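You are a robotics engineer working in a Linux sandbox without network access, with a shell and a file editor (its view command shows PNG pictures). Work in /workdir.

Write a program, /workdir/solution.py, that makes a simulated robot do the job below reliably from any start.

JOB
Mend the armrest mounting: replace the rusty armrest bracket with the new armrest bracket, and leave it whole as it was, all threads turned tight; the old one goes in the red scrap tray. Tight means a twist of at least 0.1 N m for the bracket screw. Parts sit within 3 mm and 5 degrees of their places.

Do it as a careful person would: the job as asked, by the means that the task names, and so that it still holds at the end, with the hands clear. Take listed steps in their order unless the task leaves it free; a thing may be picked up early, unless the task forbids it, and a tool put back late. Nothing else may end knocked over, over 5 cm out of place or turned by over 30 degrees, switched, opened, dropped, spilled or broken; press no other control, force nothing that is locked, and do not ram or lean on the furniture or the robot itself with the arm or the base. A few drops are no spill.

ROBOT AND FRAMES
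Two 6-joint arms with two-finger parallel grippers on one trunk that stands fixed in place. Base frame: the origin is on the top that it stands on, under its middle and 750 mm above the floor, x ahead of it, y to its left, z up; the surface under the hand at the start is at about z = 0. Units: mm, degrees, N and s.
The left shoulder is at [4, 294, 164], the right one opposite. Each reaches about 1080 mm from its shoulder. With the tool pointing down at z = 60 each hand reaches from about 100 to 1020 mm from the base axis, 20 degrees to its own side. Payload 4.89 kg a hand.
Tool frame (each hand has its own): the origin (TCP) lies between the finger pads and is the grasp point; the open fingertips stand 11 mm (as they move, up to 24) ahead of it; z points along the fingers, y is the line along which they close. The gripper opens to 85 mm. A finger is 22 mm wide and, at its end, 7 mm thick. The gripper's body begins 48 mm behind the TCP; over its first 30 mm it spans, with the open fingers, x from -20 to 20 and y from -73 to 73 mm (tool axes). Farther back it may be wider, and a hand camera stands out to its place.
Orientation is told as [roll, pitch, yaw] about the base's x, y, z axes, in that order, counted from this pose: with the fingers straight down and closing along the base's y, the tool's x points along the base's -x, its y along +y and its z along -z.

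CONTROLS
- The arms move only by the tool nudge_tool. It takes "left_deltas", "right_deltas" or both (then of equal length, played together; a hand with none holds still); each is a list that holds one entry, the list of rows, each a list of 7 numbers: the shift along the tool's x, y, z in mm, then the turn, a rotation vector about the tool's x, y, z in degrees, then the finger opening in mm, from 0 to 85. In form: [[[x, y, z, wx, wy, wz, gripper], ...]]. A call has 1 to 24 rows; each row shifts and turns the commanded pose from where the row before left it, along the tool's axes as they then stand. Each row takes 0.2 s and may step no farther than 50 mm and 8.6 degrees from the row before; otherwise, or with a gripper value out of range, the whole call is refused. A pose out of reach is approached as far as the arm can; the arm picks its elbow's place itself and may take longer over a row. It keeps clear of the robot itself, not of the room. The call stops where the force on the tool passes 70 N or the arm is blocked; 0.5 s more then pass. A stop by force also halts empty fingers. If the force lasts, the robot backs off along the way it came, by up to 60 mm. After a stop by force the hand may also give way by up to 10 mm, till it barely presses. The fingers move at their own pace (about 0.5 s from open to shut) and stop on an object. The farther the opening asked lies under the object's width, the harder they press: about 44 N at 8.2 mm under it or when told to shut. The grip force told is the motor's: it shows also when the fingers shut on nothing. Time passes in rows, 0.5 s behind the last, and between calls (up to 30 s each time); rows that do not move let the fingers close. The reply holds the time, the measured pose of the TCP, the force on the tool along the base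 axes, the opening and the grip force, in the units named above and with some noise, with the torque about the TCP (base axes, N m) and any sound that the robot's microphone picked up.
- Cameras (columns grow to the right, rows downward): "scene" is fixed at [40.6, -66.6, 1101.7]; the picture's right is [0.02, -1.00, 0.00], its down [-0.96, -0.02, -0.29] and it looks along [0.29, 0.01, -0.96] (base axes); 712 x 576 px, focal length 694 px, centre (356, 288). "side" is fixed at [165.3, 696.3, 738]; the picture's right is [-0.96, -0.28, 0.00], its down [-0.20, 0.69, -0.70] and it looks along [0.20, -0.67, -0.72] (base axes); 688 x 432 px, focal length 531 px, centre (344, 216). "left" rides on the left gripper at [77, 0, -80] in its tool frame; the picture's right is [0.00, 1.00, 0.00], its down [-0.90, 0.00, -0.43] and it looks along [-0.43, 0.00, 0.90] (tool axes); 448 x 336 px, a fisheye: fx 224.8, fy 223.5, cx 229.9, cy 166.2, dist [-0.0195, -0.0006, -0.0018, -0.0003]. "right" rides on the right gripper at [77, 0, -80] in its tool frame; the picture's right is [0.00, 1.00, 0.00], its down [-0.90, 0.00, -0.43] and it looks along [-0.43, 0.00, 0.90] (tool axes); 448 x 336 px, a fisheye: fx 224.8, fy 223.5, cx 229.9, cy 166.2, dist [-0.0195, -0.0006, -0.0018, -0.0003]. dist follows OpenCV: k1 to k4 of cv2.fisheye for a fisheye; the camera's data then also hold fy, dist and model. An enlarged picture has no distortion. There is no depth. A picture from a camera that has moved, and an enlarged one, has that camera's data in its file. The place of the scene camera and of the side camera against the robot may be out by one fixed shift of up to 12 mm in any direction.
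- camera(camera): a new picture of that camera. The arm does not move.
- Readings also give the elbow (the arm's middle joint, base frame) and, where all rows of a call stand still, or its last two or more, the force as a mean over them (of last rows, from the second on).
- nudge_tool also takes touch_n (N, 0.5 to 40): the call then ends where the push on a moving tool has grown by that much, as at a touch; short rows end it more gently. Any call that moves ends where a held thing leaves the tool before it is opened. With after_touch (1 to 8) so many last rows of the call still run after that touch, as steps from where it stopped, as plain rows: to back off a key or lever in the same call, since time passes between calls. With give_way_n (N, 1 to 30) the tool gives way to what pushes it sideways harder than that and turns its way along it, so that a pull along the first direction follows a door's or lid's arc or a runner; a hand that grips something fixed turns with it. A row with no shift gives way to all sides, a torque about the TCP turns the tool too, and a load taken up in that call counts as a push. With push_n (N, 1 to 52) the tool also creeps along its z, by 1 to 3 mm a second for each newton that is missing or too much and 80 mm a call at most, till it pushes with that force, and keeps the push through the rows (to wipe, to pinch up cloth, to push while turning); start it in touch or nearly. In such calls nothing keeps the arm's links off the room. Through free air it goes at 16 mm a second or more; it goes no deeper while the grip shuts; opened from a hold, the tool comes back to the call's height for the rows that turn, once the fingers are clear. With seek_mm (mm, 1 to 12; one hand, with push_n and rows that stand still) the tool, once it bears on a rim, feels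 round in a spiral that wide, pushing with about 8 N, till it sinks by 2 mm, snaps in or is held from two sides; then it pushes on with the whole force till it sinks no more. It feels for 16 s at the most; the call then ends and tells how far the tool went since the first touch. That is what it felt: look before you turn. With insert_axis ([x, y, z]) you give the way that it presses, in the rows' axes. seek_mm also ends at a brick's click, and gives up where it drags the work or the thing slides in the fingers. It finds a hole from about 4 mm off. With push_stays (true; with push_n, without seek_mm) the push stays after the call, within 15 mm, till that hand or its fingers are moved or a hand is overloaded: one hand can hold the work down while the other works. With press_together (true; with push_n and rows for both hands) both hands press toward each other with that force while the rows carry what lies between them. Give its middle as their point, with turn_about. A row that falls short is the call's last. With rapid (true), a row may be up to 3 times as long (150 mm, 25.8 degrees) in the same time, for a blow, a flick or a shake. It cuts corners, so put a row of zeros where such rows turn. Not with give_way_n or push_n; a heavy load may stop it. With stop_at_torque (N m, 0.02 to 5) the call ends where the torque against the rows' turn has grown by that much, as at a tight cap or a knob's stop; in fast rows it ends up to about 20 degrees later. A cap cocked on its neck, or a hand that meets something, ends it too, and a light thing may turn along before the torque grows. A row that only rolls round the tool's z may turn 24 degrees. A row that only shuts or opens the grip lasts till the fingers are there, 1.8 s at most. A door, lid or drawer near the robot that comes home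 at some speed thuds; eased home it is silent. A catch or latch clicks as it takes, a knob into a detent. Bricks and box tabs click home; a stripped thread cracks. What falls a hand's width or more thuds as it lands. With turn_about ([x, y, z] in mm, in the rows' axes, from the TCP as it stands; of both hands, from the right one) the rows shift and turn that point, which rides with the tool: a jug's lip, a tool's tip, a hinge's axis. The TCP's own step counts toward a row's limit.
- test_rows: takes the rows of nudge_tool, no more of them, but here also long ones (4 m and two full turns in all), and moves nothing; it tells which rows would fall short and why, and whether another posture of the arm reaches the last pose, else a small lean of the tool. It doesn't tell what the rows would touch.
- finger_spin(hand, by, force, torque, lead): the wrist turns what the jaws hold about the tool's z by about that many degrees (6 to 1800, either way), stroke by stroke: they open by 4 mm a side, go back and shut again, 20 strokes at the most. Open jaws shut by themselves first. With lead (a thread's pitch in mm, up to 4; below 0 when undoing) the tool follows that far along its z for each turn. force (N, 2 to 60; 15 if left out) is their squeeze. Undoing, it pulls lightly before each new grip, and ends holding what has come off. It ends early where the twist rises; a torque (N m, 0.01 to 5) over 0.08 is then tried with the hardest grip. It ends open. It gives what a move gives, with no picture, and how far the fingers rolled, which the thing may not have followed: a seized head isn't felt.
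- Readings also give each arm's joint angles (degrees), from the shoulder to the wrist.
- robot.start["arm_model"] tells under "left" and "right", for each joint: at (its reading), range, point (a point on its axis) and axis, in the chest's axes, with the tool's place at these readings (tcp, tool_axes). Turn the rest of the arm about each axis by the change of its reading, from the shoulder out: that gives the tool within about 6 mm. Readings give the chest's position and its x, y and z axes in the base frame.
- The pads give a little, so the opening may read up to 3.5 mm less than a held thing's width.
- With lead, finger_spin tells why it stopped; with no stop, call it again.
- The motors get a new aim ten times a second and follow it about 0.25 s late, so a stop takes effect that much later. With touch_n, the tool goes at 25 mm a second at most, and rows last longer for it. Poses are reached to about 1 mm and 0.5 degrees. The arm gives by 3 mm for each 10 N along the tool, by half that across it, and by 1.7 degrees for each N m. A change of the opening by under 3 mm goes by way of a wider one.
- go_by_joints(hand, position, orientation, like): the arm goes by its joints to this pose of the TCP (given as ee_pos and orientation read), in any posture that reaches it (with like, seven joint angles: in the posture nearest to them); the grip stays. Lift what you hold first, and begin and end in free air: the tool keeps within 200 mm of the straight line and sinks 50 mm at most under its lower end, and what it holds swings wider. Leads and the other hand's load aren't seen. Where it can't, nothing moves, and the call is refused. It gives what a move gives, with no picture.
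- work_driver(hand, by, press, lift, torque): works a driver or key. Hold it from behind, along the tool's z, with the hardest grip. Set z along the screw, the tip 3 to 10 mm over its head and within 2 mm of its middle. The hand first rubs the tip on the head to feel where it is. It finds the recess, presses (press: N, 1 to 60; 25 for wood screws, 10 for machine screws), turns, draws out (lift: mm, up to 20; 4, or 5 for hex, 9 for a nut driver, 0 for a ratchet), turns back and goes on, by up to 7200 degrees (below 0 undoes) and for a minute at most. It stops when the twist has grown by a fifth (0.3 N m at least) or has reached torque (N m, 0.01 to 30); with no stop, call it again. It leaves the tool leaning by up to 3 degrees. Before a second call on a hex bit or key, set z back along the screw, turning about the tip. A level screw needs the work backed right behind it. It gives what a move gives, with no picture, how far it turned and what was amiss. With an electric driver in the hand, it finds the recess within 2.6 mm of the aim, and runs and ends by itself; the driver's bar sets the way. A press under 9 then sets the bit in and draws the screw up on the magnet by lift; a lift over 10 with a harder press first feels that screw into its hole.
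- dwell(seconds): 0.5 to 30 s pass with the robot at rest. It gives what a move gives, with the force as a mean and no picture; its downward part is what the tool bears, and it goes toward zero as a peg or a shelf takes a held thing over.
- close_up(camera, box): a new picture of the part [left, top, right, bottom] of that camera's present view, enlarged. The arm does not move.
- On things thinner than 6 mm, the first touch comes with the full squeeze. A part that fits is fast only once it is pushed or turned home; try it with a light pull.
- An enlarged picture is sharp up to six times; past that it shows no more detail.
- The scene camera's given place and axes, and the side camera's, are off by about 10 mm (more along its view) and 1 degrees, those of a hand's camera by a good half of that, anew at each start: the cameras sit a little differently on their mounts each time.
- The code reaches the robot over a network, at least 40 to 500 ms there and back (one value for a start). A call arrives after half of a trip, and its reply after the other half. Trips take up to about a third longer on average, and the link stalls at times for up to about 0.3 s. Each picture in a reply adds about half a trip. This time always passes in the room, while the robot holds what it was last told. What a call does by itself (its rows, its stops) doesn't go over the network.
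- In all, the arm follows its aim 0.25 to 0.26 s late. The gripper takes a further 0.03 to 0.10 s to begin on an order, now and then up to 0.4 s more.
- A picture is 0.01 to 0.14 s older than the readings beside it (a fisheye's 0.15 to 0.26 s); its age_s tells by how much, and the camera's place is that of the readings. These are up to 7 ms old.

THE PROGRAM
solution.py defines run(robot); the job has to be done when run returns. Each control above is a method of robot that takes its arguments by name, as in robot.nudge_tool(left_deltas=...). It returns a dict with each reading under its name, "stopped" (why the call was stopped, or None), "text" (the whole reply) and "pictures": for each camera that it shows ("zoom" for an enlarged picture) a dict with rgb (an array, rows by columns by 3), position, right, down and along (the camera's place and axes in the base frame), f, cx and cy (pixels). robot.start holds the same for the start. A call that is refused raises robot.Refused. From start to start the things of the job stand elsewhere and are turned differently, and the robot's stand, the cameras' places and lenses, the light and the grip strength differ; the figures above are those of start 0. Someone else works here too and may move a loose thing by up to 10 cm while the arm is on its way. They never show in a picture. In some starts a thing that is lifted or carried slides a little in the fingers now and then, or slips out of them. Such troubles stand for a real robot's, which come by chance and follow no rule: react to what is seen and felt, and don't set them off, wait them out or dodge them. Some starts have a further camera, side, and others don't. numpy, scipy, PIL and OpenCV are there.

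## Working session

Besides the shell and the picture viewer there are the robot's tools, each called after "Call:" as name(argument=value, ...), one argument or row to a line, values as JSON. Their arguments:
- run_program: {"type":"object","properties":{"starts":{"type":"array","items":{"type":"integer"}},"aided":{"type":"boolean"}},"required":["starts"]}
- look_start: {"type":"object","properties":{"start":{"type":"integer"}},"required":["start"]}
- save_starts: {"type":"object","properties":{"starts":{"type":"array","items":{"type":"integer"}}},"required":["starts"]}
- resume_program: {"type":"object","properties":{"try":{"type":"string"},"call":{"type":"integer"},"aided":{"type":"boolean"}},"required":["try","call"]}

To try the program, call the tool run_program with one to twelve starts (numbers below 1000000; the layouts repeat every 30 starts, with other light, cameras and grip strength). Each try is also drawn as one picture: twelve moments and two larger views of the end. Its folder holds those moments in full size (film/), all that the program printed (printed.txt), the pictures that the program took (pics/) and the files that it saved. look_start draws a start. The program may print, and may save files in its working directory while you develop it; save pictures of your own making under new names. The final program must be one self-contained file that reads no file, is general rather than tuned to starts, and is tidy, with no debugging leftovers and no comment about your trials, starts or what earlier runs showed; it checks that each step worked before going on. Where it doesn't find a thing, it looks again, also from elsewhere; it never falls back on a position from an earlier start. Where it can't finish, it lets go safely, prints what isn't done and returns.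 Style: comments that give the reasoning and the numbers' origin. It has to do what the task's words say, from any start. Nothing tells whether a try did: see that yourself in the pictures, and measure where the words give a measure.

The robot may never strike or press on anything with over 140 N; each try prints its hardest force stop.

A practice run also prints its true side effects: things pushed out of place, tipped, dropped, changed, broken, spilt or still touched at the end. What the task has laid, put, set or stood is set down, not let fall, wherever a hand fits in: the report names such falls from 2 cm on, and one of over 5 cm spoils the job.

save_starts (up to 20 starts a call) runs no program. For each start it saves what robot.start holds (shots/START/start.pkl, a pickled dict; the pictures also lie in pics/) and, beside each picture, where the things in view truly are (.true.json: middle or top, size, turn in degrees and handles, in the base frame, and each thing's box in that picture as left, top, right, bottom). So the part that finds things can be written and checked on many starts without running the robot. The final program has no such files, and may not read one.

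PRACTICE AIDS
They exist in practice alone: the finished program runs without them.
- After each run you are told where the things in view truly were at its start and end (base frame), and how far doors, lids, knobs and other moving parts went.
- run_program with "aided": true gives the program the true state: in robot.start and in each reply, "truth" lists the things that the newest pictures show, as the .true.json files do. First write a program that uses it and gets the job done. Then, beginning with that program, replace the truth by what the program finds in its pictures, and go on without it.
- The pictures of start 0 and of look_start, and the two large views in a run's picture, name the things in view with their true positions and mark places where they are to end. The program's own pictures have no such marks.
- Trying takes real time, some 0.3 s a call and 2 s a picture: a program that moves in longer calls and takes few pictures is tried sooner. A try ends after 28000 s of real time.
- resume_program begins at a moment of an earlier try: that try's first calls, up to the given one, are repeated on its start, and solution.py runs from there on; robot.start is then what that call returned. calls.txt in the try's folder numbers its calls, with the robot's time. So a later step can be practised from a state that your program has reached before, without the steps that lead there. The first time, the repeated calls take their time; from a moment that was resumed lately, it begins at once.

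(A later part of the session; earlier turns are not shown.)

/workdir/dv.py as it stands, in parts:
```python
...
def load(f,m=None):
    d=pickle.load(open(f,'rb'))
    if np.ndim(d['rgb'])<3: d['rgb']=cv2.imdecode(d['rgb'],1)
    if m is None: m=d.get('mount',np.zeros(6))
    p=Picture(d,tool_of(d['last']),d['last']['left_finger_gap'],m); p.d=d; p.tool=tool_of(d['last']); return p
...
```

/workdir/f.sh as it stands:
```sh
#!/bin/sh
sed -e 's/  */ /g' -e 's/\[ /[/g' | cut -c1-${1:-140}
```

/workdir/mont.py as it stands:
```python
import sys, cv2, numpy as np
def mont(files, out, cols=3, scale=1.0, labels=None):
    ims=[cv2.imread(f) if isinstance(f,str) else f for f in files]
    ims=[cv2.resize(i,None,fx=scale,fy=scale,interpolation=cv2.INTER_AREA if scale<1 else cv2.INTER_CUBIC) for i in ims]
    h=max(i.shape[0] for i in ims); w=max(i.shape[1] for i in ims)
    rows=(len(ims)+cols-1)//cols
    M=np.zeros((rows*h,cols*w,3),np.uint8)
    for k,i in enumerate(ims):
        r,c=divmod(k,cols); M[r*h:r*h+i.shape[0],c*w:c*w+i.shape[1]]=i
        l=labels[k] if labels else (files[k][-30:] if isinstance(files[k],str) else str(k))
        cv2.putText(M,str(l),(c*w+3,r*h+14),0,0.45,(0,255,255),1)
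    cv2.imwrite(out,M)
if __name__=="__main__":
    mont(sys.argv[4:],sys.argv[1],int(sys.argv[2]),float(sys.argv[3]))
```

```bash
cd /workdir; grep -n -B14 "done: screw 2 undone" runs/031_start1/dev.txt | ./f.sh 170; cat runs/031_start1/dev.txt | grep done: | ./f.sh
```

```text
19- p015 DRIVER OK [340.4 538.5 226. ] -0.5 [0.9, 0.9] [1.0] err [1.4 1.5 0. ] tilt None/0
20- grip t 95.5 [339.8, 538.8, 207.0] [-0.2, 0.3, -0.5] F [0.6, -0.6, -0.6] T [-0.01, 0.04, 0.0] gap 41.9 
21- p016 DRIVER OK [420.9 38.1 447.2] 44.5 [0.91, 0.91] [1.0] err [1.3 0.7 0.2] tilt None/1
22- p018 RUSTY OK [405.5 5.4 75. ] -0.2 [0.92, 0.92] [1.0, 1.0] err [0.6 0.4 0. ] tilt 0/0
23- p019 DRIVER OK [338.9 6.5 311.6] -0.5 [0.94, 0.94] [1.0] err [0.8 -0.1 0.6] tilt None/0
24- touch t 124.7 [338.6, 4.8, 277.0] [0.5, 0.1, -0.1] F [-0.2, 1.3, -2.9] T [-0.01, -0.01, -0.05] gap 41.9 
25- push t 129.3 [339.2, 4.2, 283.1] [0.5, 0.0, -0.1] F [0.4, -0.2, 9.2] T [0.04, 0.14, 0.0] gap 41.9 
26- push t 134.0 [338.4, 4.6, 283.0] [0.5, -0.1, -0.1] F [0.4, 0.6, 8.1] T [0.09, 0.01, -0.01] gap 41.9 
27-done: screw 1 undone [t 135, call 80]
28- p020 RUSTY OK [405.4 5.4 75. ] -0.2 [0.98, 0.98] [1.0, 1.0] err [0.5 0.4 0. ] tilt 0/0
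29- p021 DRIVER OK [404.9 6.4 311.8] 0.1 [0.95, 0.95] [1.0] err [0.3 0.6 0.8] tilt None/0
30- touch t 144.1 [405.7, 5.8, 278.1] [0.2, 0.4, 0.4] F [0.8, 0.1, -2.6] T [-0.15, 0.0, 0.03] gap 41.9 
31- push t 148.8 [406.4, 5.4, 283.6] [0.3, 0.5, -0.1] F [-2.3, 0.4, 10.5] T [0.08, 0.38, 0.04] gap 41.9 
32- push t 153.5 [406.7, 5.4, 283.6] [0.2, 0.5, 0.0] F [-1.7, 0.3, 8.7] T [0.12, 0.3, -0.04] gap 41.9 
33:done: screw 2 undone [t 155, call 90]
done: the things found [t 42, call 35]
done: the cover taken off [t 84, call 55]
done: screw 1 undone [t 135, call 80]
done: screw 2 undone [t 155, call 90]
done: screw 3 undone [t 174, call 100]
done: the driver put back [t 202, call 116]
done: screw 1 taken out [t 235, call 137]
done: screw 2 taken out [t 267, call 158]
done: screw 3 taken out [t 333, call 206]
done: the rusty bracket in the tray [t 378, call 237]
done: the new bracket on the pins [t 414, call 261]
done: screw 1 put in [t 443, call 281]
done: screw 2 put in [t 473, call 301]
done: screw 3 put in [t 500, call 321]
done: screw 1 driven home [t 580, call 354]
not done: screw 2 driven home; screw 3 driven home; the driver put back; screw 1 tight; screw 2 tight; screw 3 tight; the cover put on [t 65
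```

```bash
cd /workdir; cat x1.py | head -40; cat src/[a-d]_*.py > /tmp/base.py; cat > x3.py <<'EOF'

np.set_printoptions(precision=2, suppress=True, linewidth=200)
def run(robot):
    s = robot.start
    def st(tag, r):
        print(tag, 't', r['t'], r['left_ee_pos'], 'F', r['left_wrist_force'], 'T', r['left_ft_torque'], 'gap', r['left_finger_gap'], (r.get('stopped') or '')[:60], [l for l in r['text'].split('\n') if l.startswith('heard')])
    def scr():
        r = robot.close_up(camera='left', box=[150, 40, 310, 200])
        print('   ', [(t['centre'], t.get('yaw'), t.get('tilt')) for t in r['truth'] if t['name'] == 'bracket screw'][:3], [(t['pivot']) for t in r['truth'] if 'shaft' in t['name'] and 'electric' in t['name']])
    st('start', s); scr()
    for k in range(17):
        r = robot.nudge_tool(left_deltas=[[[0, 0, 0.25, 0, 0, 0, 0]] * 3]); st(k, r)
        if k % 2: scr()
    r = robot.nudge_tool(left_deltas=[[[0, 0, -5, 0, 0, 0, 0]] * 3]); st('up', r); scr()
EOF
cat /tmp/base.py x3.py > solution.py
```

```text
def run(robot):
    robot=Spy(robot); A=Arm(robot,'left'); B=Arm(robot,'right'); C=Camera(A)
    A.move(at_height(A.aim,430)); B.move(level([480,-480,400])@DOWN); A.fingers(60)
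    A.move(*A.route(level([360,200,430])@DOWN,430)); robot.st(); C.take([330,200,0],330)
    T={t['name']:t for t in robot.truth}; K=np.array(T['screw block']['centre'])+[0,0,6]
    P=[];poses=[]
    for yaw,pitch,dist,side in ((0,0,330,0),(0,0,190,0),(-80,0,210,-45),(-80,-20,230,0),(0,20,230,50),(80,0,210,45),(80,-20,300,0)):
        A.move(*A.route(C.vantage(K,dist,yaw,25,pitch)@shift(y=side),0)); robot.st(); p=C.take(K,75)
        g=search(BLOCK,p,[level(K,y) for y in range(-99,-80,3)],25)[0][0]; g,q=fit(BLOCK,[p],g,[3,3,8,0,0,3]); P.append(p); poses.append(g)
    C.mount,K,q=calibrate(BLOCK,P,poses); MOUNT[0]=C.mount; print(C.mount,K[:3,3],q)
    A.move(*A.route(level([360,430,430])@DOWN,430)); C.take([300,430,100],250); T={t['name']:t for t in robot.truth}
    t=T['electric cross screwdriver']; D=np.array([*t['centre'][:2],226]); y=t['yaw']; print(t,T.get('tool block'),T.get('cross screwdriver'))
    for yaw,pitch,dist,dz,rad in ((0,0,150,0,70),(0,0,280,-156,130),(0,15,210,-60,90),(90,50,260,-90,130),(90,20,230,-60,100),(60,45,260,-90,130),(150,25,250,-60,100)):
        G=C.vantage(D+[0,0,dz],dist,y+yaw,20,pitch); ok=A.reaches(G,330); print(yaw,pitch,G[:3,3],ok)
        if ok: A.move(*A.route(G,330)); robot.st(); C.take(D+[0,0,dz],rad); print(robot.n)
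```

Call:
resume_program(
  try="031_start1",
  call=347,
  aided=true,
)

```text
start 1: the program ran to its end; ended at 576 s after 28 calls; force stops 0; side effects: ts drivers power is still touched; picture: runs/032_start1/film.png
truly, at the start (base frame, mm): armrest bracket middle [264.0, 203.0, 37.0], turned -116.0 degrees; armrest bracket middle [405.0, -330.0, 79.0], turned 90.0 degrees; screw cover middle [405.0, 5.0, 84.0], turned -90.0 degrees; screw cover middle [405.0, -305.0, 84.0], turned -90.0 degrees; rusty armrest bracket middle [405.0, 30.0, 79.0], turned -90.0 degrees; scrap top [333.0, 404.0, 4.0], turned -90.0 degrees; seat leaflet middle [601.0, 339.0, 133.0], turned -92.0 degrees; screw block middle [465.0, 190.0, 6.0], turned -90.0 degrees; typist seat middle [405.0, -150.0, 43.0], turned -90.0 degrees; cross screwdriver middle [423.0, 536.0, 101.0], turned -1.0 degrees; electric cross screwdriver middle [339.0, 538.0, 159.0], turned -1.0 degrees; red scrap tray middle [333.0, 404.0, 13.0], turned -90.0 degrees; bracket rest middle [264.0, 203.0, 14.0], turned -116.0 degrees; way bar (green end pushed in: it drives in; red: o middle [339.0, 543.0, 108.0], slid to -5.0 (shut -5.0, open 5.0); tool block middle [382.0, 536.0, 35.0], turned -1.0 degrees; electric cross screwdriver shaft middle [339.0, 537.0, 55.0], turned to 0.0 degrees (shut 0.0, open 360.0)
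truly, at the end (base frame, mm): armrest bracket middle [404.0, 31.0, 79.0], turned -89.0 degrees; armrest bracket middle [405.0, -330.0, 79.0], turned 90.0 degrees; bracket screw middle [339.0, 5.0, 71.0], turned 152.0 degrees; bracket screw middle [405.0, 5.0, 78.0], turned -95.0 degrees; bracket screw middle [471.0, 6.0, 78.0], turned -28.0 degrees; screw cover middle [444.0, -104.0, 79.0], turned -90.0 degrees; screw cover middle [405.0, -305.0, 84.0], turned -90.0 degrees; rusty armrest bracket middle [324.0, 407.0, 21.0], turned -90.0 degrees; scrap top [333.0, 404.0, 4.0], turned -90.0 degrees; electric cross screwdriver middle [338.0, 4.0, 241.0], turned 1.0 degrees; way bar (green end pushed in: it drives in; red: o middle [338.0, 0.0, 190.0], slid to 5.0 (shut -5.0, open 5.0); electric cross screwdriver shaft middle [337.0, 5.0, 137.0], turned to 12220.4 degrees (shut 0.0, open 360.0); typist seat middle [405.0, -150.0, 43.0], turned -90.0 degrees; bracket rest middle [264.0, 203.0, 14.0], turned -116.0 degrees; screw block middle [465.0, 190.0, 6.0], turned -90.0 degrees
truly, parts that move: way bar (green end pushed in: it drives in; red: o slides from -5 (shut) to 5 (open) mm: -5 at the start, -5 to 5 on the way, 5 at the end; electric cross screwdriver shaft turns from 0 (shut) to 360 (open) degrees: 0 at the start, 0 to 14841.4 on the way, 12220.4 at the end
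start t 551.2 [338.0, 4.3, 285.0] F [0.1, 0.4, -3.0] T [0.04, 0.05, 0.0] gap 41.7 stopped in row 9 (left hand): the force on the tool changed  []
    [([338.0, 5.0, 78.0], -135.0, 0)] [[339.0, 5.0, 83.0]]
0 t 552.7 [338.4, 3.9, 285.0] F [0.2, 1.7, -0.5] T [0.07, 0.12, -0.02] gap 41.7  []
1 t 554.0 [338.4, 3.9, 285.0] F [-0.4, 1.1, 0.3] T [0.05, 0.1, 0.0] gap 41.7  []
    [([338.0, 5.0, 78.0], -135.0, 0)] [[338.0, 5.0, 83.0]]
2 t 555.5 [338.4, 3.9, 285.0] F [-1.0, -0.1, -0.4] T [0.05, 0.12, 0.0] gap 41.7  []
3 t 556.8 [338.3, 4.0, 284.9] F [-0.7, 0.5, 3.3] T [0.09, 0.13, 0.01] gap 41.7  []
    [([339.0, 5.0, 78.0], -135.0, 0)] [[339.0, 5.0, 83.0]]
4 t 558.3 [338.3, 4.0, 284.8] F [-0.7, 0.7, 3.8] T [0.08, 0.14, 0.05] gap 41.7  []
5 t 559.5 [338.3, 3.8, 284.3] F [-0.5, 0.4, 4.2] T [0.11, 0.1, 0.0] gap 41.7  []
    [([339.0, 5.0, 77.0], -60.0, 0)] [[339.0, 5.0, 82.0]]
6 t 561.0 [338.3, 4.0, 283.6] F [-0.7, 0.4, 4.2] T [0.07, 0.04, 0.01] gap 41.7  []
7 t 562.3 [338.2, 3.5, 282.9] F [-0.4, 1.2, 4.0] T [0.13, 0.12, 0.0] gap 41.7  []
    [([339.0, 5.0, 75.0], -162.0, 0)] [[339.0, 5.0, 81.0]]
8 t 563.8 [338.0, 3.6, 282.2] F [-0.8, 0.5, 3.8] T [0.15, 0.06, 0.02] gap 41.7  []
9 t 565.1 [338.0, 3.6, 281.8] F [0.7, 0.5, 2.6] T [0.1, 0.09, 0.05] gap 41.7  []
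    [([339.0, 5.0, 74.0], 161.0, 0)] [[339.0, 5.0, 80.0]]
10 t 566.6 [338.1, 3.8, 281.2] F [-0.9, 0.8, 4.5] T [0.12, 0.09, 0.02] gap 41.7  []
11 t 567.8 [339.0, 3.6, 280.9] F [-0.4, 1.0, 5.4] T [0.11, 0.25, 0.01] gap 41.7  []
    [([339.0, 5.0, 73.0], 67.0, 0)] [[339.0, 5.0, 79.0]]
12 t 569.3 [338.8, 3.4, 279.9] F [-0.8, 0.5, 3.7] T [0.14, 0.18, 0.01] gap 41.7  []
13 t 570.6 [338.4, 3.6, 279.1] F [-0.2, 0.9, 5.3] T [0.15, 0.14, 0.0] gap 41.7  []
    [([339.0, 5.0, 72.0], -99.0, 0)] [[339.0, 5.0, 77.0]]
14 t 572.1 [338.6, 3.8, 277.9] F [-0.1, 0.4, 1.3] T [0.1, 0.1, 0.16] gap 41.7  []
15 t 573.4 [338.7, 3.0, 277.9] F [-0.1, 0.5, 5.1] T [0.2, 0.09, 0.43] gap 41.7  []
    [([339.0, 5.0, 71.0], 166.0, 0)] [[339.0, 5.0, 77.0]]
16 t 574.9 [339.0, 3.7, 277.7] F [-0.7, -0.8, 7.4] T [-0.13, 0.18, 0.02] gap 41.7  []
up t 576.1 [338.0, 3.9, 289.7] F [0.5, -0.5, -3.1] T [0.02, 0.0, 0.02] gap 41.7  []
    [([339.0, 5.0, 71.0], 152.0, 0)] [[337.0, 6.0, 88.0]]
```

```bash
cd /workdir; cat > x3.py <<'EOF'

np.set_printoptions(precision=2, suppress=True, linewidth=200)
def run(robot):
    s = robot.start
    def st(tag, r):
        print(tag, 't', r['t'], r['left_ee_pos'], r['left_orientation'], 'F', r['left_wrist_force'], 'T', r['left_ft_torque'], 'gap', r['left_finger_gap'], (r.get('stopped') or '')[:160], [l for l in r['text'].split('\n') if l.startswith('heard')])
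    def scr():
        r = robot.close_up(camera='left', box=[150, 40, 310, 200])
        print('   ', [(t['centre'], t.get('yaw'), t.get('tilt')) for t in r['truth'] if t['name'] == 'bracket screw'][:3], [(t['pivot']) for t in r['truth'] if 'shaft' in t['name'] and 'electric' in t['name']])
    st('start', s); scr()
    for k in range(4):
        r = robot.nudge_tool(left_deltas=[[[0, 0, 0.22, 0, 0, 0.05, 0]] * 24], stop_at_torque=0.15); st(k, r); scr()
        if r['stopped']: break
    r = robot.dwell(seconds=1); st('dwell', r); scr()
    for k in range(2):
        r = robot.nudge_tool(left_deltas=[[[0, 0, 0.22, 0, 0, 0.05, 0]] * 24], stop_at_torque=0.15); st(k, r); scr()
    r = robot.nudge_tool(left_deltas=[[[0, 0, -5, 0, 0, 0, 0]] * 3]); st('up', r); scr()
EOF
cat /tmp/base.py x3.py > solution.py
```

```text
(no output)
```

Call:
resume_program(
  try="031_start1",
  call=347,
  aided=true,
)

```text
start 1: the program ran to its end; ended at 590 s after 17 calls; force stops 0; side effects: ts drivers power is still touched; picture: runs/033_start1/film.png
truly, at the start (base frame, mm): armrest bracket middle [264.0, 203.0, 37.0], turned -116.0 degrees; armrest bracket middle [405.0, -330.0, 79.0], turned 90.0 degrees; screw cover middle [405.0, 5.0, 84.0], turned -90.0 degrees; screw cover middle [405.0, -305.0, 84.0], turned -90.0 degrees; rusty armrest bracket middle [405.0, 30.0, 79.0], turned -90.0 degrees; scrap top [333.0, 404.0, 4.0], turned -90.0 degrees; seat leaflet middle [601.0, 339.0, 133.0], turned -92.0 degrees; screw block middle [465.0, 190.0, 6.0], turned -90.0 degrees; typist seat middle [405.0, -150.0, 43.0], turned -90.0 degrees; cross screwdriver middle [423.0, 536.0, 101.0], turned -1.0 degrees; electric cross screwdriver middle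 [339.0, 538.0, 159.0], turned -1.0 degrees; red scrap tray middle [333.0, 404.0, 13.0], turned -90.0 degrees; bracket rest middle [264.0, 203.0, 14.0], turned -116.0 degrees; way bar (green end pushed in: it drives in; red: o middle [339.0, 543.0, 108.0], slid to -5.0 (shut -5.0, open 5.0); tool block middle [382.0, 536.0, 35.0], turned -1.0 degrees; electric cross screwdriver shaft middle [339.0, 537.0, 55.0], turned to 0.0 degrees (shut 0.0, open 360.0)
truly, at the end (base frame, mm): armrest bracket middle [404.0, 31.0, 79.0], turned -89.0 degrees; armrest bracket middle [405.0, -330.0, 79.0], turned 90.0 degrees; bracket screw middle [339.0, 5.0, 71.0], turned 140.0 degrees; bracket screw middle [405.0, 5.0, 78.0], turned -95.0 degrees; bracket screw middle [471.0, 6.0, 78.0], turned -28.0 degrees; screw cover middle [444.0, -104.0, 79.0], turned -90.0 degrees; screw cover middle [405.0, -305.0, 84.0], turned -90.0 degrees; rusty armrest bracket middle [324.0, 407.0, 21.0], turned -90.0 degrees; scrap top [333.0, 404.0, 4.0], turned -90.0 degrees; electric cross screwdriver middle [339.0, 4.0, 243.0], turned -6.0 degrees; way bar (green end pushed in: it drives in; red: o middle [338.0, -1.0, 193.0], slid to 5.0 (shut -5.0, open 5.0); electric cross screwdriver shaft middle [339.0, 4.0, 139.0], turned to 7340.8 degrees (shut 0.0, open 360.0); typist seat middle [405.0, -150.0, 43.0], turned -90.0 degrees; bracket rest middle [264.0, 203.0, 14.0], turned -116.0 degrees; screw block middle [465.0, 190.0, 6.0], turned -90.0 degrees
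truly, parts that move: way bar (green end pushed in: it drives in; red: o slides from -5 (shut) to 5 (open) mm: -5 at the start, -5 to 5 on the way, 5 at the end; electric cross screwdriver shaft turns from 0 (shut) to 360 (open) degrees: 0 at the start, 0 to 14841.3 on the way, 7340.8 at the end
start t 551.2 [338.0, 4.3, 285.0] [0.6, -0.8, 0.3] F [0.1, 0.4, -3.0] T [0.04, 0.05, 0.0] gap 41.7 stopped in row 9 (left hand): the force on the tool changed by as much as was asked; the commanded pose now lies on the row's line, as far along as the tool got []
    [([338.0, 5.0, 78.0], -135.0, 0), ([404.0, 5.0, 78.0], -95.0, 0), ([470.0, 6.0, 78.0], -28.0, 0)] [[339.0, 5.0, 83.0]]
0 t 556.9 [338.3, 4.1, 283.8] [0.6, -0.7, -0.7] F [-1.7, 0.7, 4.5] T [0.12, 0.21, 0.03] gap 41.7  []
    [([339.0, 5.0, 76.0], 78.0, 0), ([405.0, 5.0, 78.0], -95.0, 0), ([471.0, 6.0, 78.0], -28.0, 0)] [[339.0, 5.0, 81.0]]
1 t 562.6 [338.9, 3.7, 279.2] [0.7, -0.5, -1.6] F [-1.8, 1.4, 10.4] T [0.27, 0.24, 0.03] gap 41.7  []
    [([339.0, 5.0, 72.0], -145.0, 0), ([405.0, 5.0, 78.0], -95.0, 0), ([471.0, 6.0, 78.0], -28.0, 0)] [[338.0, 5.0, 76.0]]
2 t 568.3 [339.6, 3.3, 276.5] [0.3, -1.3, -2.7] F [0.5, -0.4, 12.3] T [-0.12, -0.23, 0.37] gap 41.7  []
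    [([339.0, 5.0, 71.0], 142.0, 0), ([405.0, 5.0, 78.0], -95.0, 0), ([471.0, 6.0, 78.0], -28.0, 0)] [[338.0, 5.0, 77.0]]
3 t 574.0 [339.9, 2.5, 274.7] [0.3, -1.7, -3.6] F [0.4, -0.1, 21.7] T [-0.07, -0.01, -0.01] gap 41.7  []
    [([339.0, 5.0, 71.0], 141.0, 0), ([405.0, 5.0, 78.0], -95.0, 0), ([471.0, 6.0, 78.0], -28.0, 0)] [[338.0, 5.0, 76.0]]
dwell t 575.9 [340.0, 3.2, 272.8] [0.3, -1.6, -4.2] F [3.5, -1.7, 10.7] T [-0.53, -0.66, 0.08] gap 41.7  []
    [([339.0, 5.0, 71.0], 141.0, 0), ([405.0, 5.0, 78.0], -95.0, 0), ([471.0, 6.0, 78.0], -28.0, 0)] [[338.0, 5.0, 76.0]]
0 t 581.6 [340.1, 3.0, 269.7] [0.2, -1.9, -5.1] F [1.7, -0.9, 18.8] T [-0.14, -0.3, 0.22] gap 41.7  []
    [([339.0, 5.0, 71.0], 141.0, 0), ([405.0, 5.0, 78.0], -95.0, 0), ([471.0, 6.0, 78.0], -28.0, 0)] [[338.0, 5.0, 76.0]]
1 t 587.3 [340.3, 3.8, 265.6] [0.4, -1.4, -6.2] F [-1.4, 1.2, 38.0] T [0.07, 0.56, 0.25] gap 41.7  []
    [([339.0, 5.0, 71.0], 140.0, 0), ([405.0, 5.0, 78.0], -95.0, 0), ([471.0, 6.0, 78.0], -28.0, 0)] [[339.0, 5.0, 76.0]]
up t 589.3 [339.6, 3.3, 279.5] [0.5, -1.5, -6.6] F [-0.4, -1.0, -2.9] T [-0.02, 0.04, -0.05] gap 41.7  []
    [([339.0, 5.0, 71.0], 140.0, 0), ([405.0, 5.0, 78.0], -95.0, 0), ([471.0, 6.0, 78.0], -28.0, 0)] [[339.0, 5.0, 90.0]]
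```

```bash
cd /workdir; grep -h -o "trouble: [a-z ]*" runs/*/dev.txt | sort | uniq -c | sort -rn | head -20; grep -l "slipped" runs/*/dev.txt; for f in $(grep -l "slipped" runs/*/dev.txt); do echo $f; grep -B5 -A3 "slipped" $f | ./f.sh 150 | head -30; done; ls runs | wc -l; ls runs | tr '\n' ' '
```

```text
     12 trouble: the screw stopped 
     10 trouble: stopped in row 
      7 trouble: the bit met no screw   
      7 trouble: it is out of reach   
      6 trouble: the screw does not stand in its hole   
      5 trouble: the hand has not got to where it was sent   
      5 trouble: the electric driver stopped 
      5 trouble: the driver
      1 trouble: the screw has not followed the driver   
      1 trouble: the fingers shut to 
55
003_start7 004_start0 005_start0 006_start0 007_start0 008_start0 009_start0 010_start0 011_start0 012_start13 012_start15 012_start2 012_start8 013_start0 014_start0 015_start0 016_start0 017_start0 018_start0 019_start0 020_start1 020_start10 020_start11 020_start12 020_start14 020_start16 020_start3 020_start4 020_start5 020_start6 020_start7 020_start9 021_start14 022_start4 023_start4 024_start4 025_start4 025_start7 026_start0 026_start2 026_start4 026_start7 027_start14 027_start16 027_start2 027_start9 028_start16 029_start16 030_start16 031_start1 031_start15 031_start27 031_start6 032_start1 033_start1 
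```

```bash
cd /workdir; cat t13.py; cat dv.py; cat pv.py; python3 - <<'EOF'
import pickle
L=pickle.load(open('layouts.pkl','rb'))
print(type(L)); 
k=list(L)[0] if isinstance(L,dict) else 0
print(L[k])
EOF
```

```text
from dv import *
import time
for run in sorted(glob.glob('runs/027_*')):
    for l in pickle.load(open(run+'/log.pkl','rb')):
        if l['shape']=='SCREW' and l['pose'] is not None:
            p=load(f"{run}/p{l['n']:03d}.pkl"); T=l['guesses'][0]; t0=time.time()
            t=min([t for t in p.d['truth'] if t['name']=='bracket screw'],key=lambda t:norm(np.array(t['centre'])-T[:3,3]))
            if len(l['guesses'])>1:
                head=shift(z=-2); G=[T@head@k@inv(head) for k in tilts(8,16,24,32,40)]; P=locate(SCREW,p,G,6,[1,1,0,4,4,0],.6); d=0
            else:
                h=10.5 if T[2,3]>50 else 7.5; pv=raised(T,-10); G=[pv@k@shift(z=h+3) for k in tilts(7,13,19)]; P=locate(SCREW,p,G,5,[1,1,0,3,3,0],.66)
                d=0 if P is None else norm(apply(P,[0,0,-h-3])-pv[:3,3])
            print(l['n'],'H' if len(l['guesses'])>1 else '-',t['tilt'],None if P is None else '%.0f %.2f %.1f'%(lean(P),Edges(p,SCREW,P,.2).agreement(P),d),end=' | ')
    print('%.1f s'%(time.time()-t0))
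p=load('runs/027_start2/p077.pkl'); print([np.sum(likeness(p.rgb,c)>.5) for c in (RED,GREEN)])
p=load('runs/027_start2/p076.pkl'); print([np.sum(likeness(p.rgb,c)>.5) for c in (RED,GREEN)])
"""offline helpers"""
import pickle,glob,numpy as np,cv2
from mont import mont
for f in sorted(glob.glob('/workdir/src/[a-f]_*.py')): exec(compile(open(f).read(),f,'exec'))
def tool_of(l,h='left'):
    T=shift(*l[h+'_ee_pos']); T[:3,:3]=Rotation.from_euler('xyz',l[h+'_orientation'],degrees=True).as_matrix(); return T@DOWN
def load(f,m=None):
    d=pickle.load(open(f,'rb'))
    if np.ndim(d['rgb'])<3: d['rgb']=cv2.imdecode(d['rgb'],1)
    if m is None: m=d.get('mount',np.zeros(6))
    p=Picture(d,tool_of(d['last']),d['last']['left_finger_gap'],m); p.d=d; p.tool=tool_of(d['last']); return p
def u8(o): return np.ascontiguousarray(np.clip(np.nan_to_num(o),0,255).astype('u1')[...,::-1])
def draw(p,items,z=1.5,grip=False,gain=1.):
    im=cv2.resize(u8(np.asarray(p.d['rgb'],float)*gain),None,fx=z,fy=z,interpolation=cv2.INTER_CUBIC)
    for sh,T in items:
        e=Edges(p,sh,T,.7); px=p.pixels(apply(T,e.points)); ok=(np.abs(e.misses(T))<np.maximum(.4,e.scale))&(e.clear>.3)
        for q,o in zip(px,ok): cv2.circle(im,tuple(((q+.5)*z*16-8).astype(int).tolist()),int(8*z),(0,255,0) if o else (255,0,255),-1,cv2.LINE_AA,4)
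    if grip:
        for T,s in p.screens[1:]:
            for a,b,_,_ in s.edges():
                u=p.pixels(apply(T,[a,b]))*z; cv2.line(im,tuple(u[0].astype(int).tolist()),tuple(u[1].astype(int).tolist()),(255,255,0),1)
    return im
def ortho(p,T,hx,hy,res):
    a,b=np.meshgrid(np.arange(-hx,hx+1e-6,res),np.arange(-hy,hy+1e-6,res)); return p.colours(p.pixels(apply(T,np.stack([a,-b,0*a],-1))))
def tpose(t):
    n=t['name']; c=np.array(t['centre'],float); y=t['yaw']
    if 'armrest bracket' in n: return level(c,y+90)@shift(0,-25,-4)
    if n=='screw cover': return level(c,y+90)@shift(z=-8.5)
    if n=='screw block': return level(c,y)@shift(z=6)
    if 'tray' in n: return level([c[0],c[1],25],y+90)
    if n.startswith('electric'): return level(c,y)@shift(z=67)
np.set_printoptions(precision=2,suppress=True,linewidth=170)
"""pv.py run:n run:n ... : draws logged fits (n with a trailing r: raw)"""
import sys
from dv import *
def show(items,cols=5,size=270,out='v/a.png'):
    ims=[]
    for item in items:
        if ':' in item: r,item=item.split(':'); a,b=r.split('_'); run=f'runs/{a}_start{b}'; LOG=pickle.load(open(run+'/log.pkl','rb'))
        raw=item.endswith('r'); n=int(item.rstrip('r'))
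        p=load(f'{run}/p{n:03d}.pkl'); it=[]
        for l in LOG:
            if l['n']==n and not raw:
                for T,nm in l['screens']:
                    if nm: p.behind(globals()[nm[0]],T)
                it.append((globals()[l['shape']],l['pose'] if l['pose'] is not None else l['guesses'][0]))
        ims.append(draw(p,it,size/max(p.rgb.shape)))
    mont(ims,out,cols,1,items)
if __name__=='__main__': show(sys.argv[1:])
<class 'dict'>
{'armrest bracket': (304.0, 89.0, 37.0, -105.0), 'screw cover': (405.0, -95.0, 84.0, -90.0), 'rusty armrest bracket': (405.0, -70.0, 79.0, -90.0), 'typist seat': (405.0, -250.0, 43.0, -90.0), 'seat leaflet': (628.0, 211.0, 133.0, -91.0), 'screw block': (465.0, 90.0, 6.0, -90.0), 'bracket rest': (304.0, 89.0, 14.0, -105.0), 'electric cross screwdriver': (263.0, 429.0, 159.0, 15.0), 'cross screwdriver': (344.0, 450.0, 101.0, 15.0), 'red scrap tray': (243.0, 256.0, 13.0, -90.0), 'tool block': None}
```

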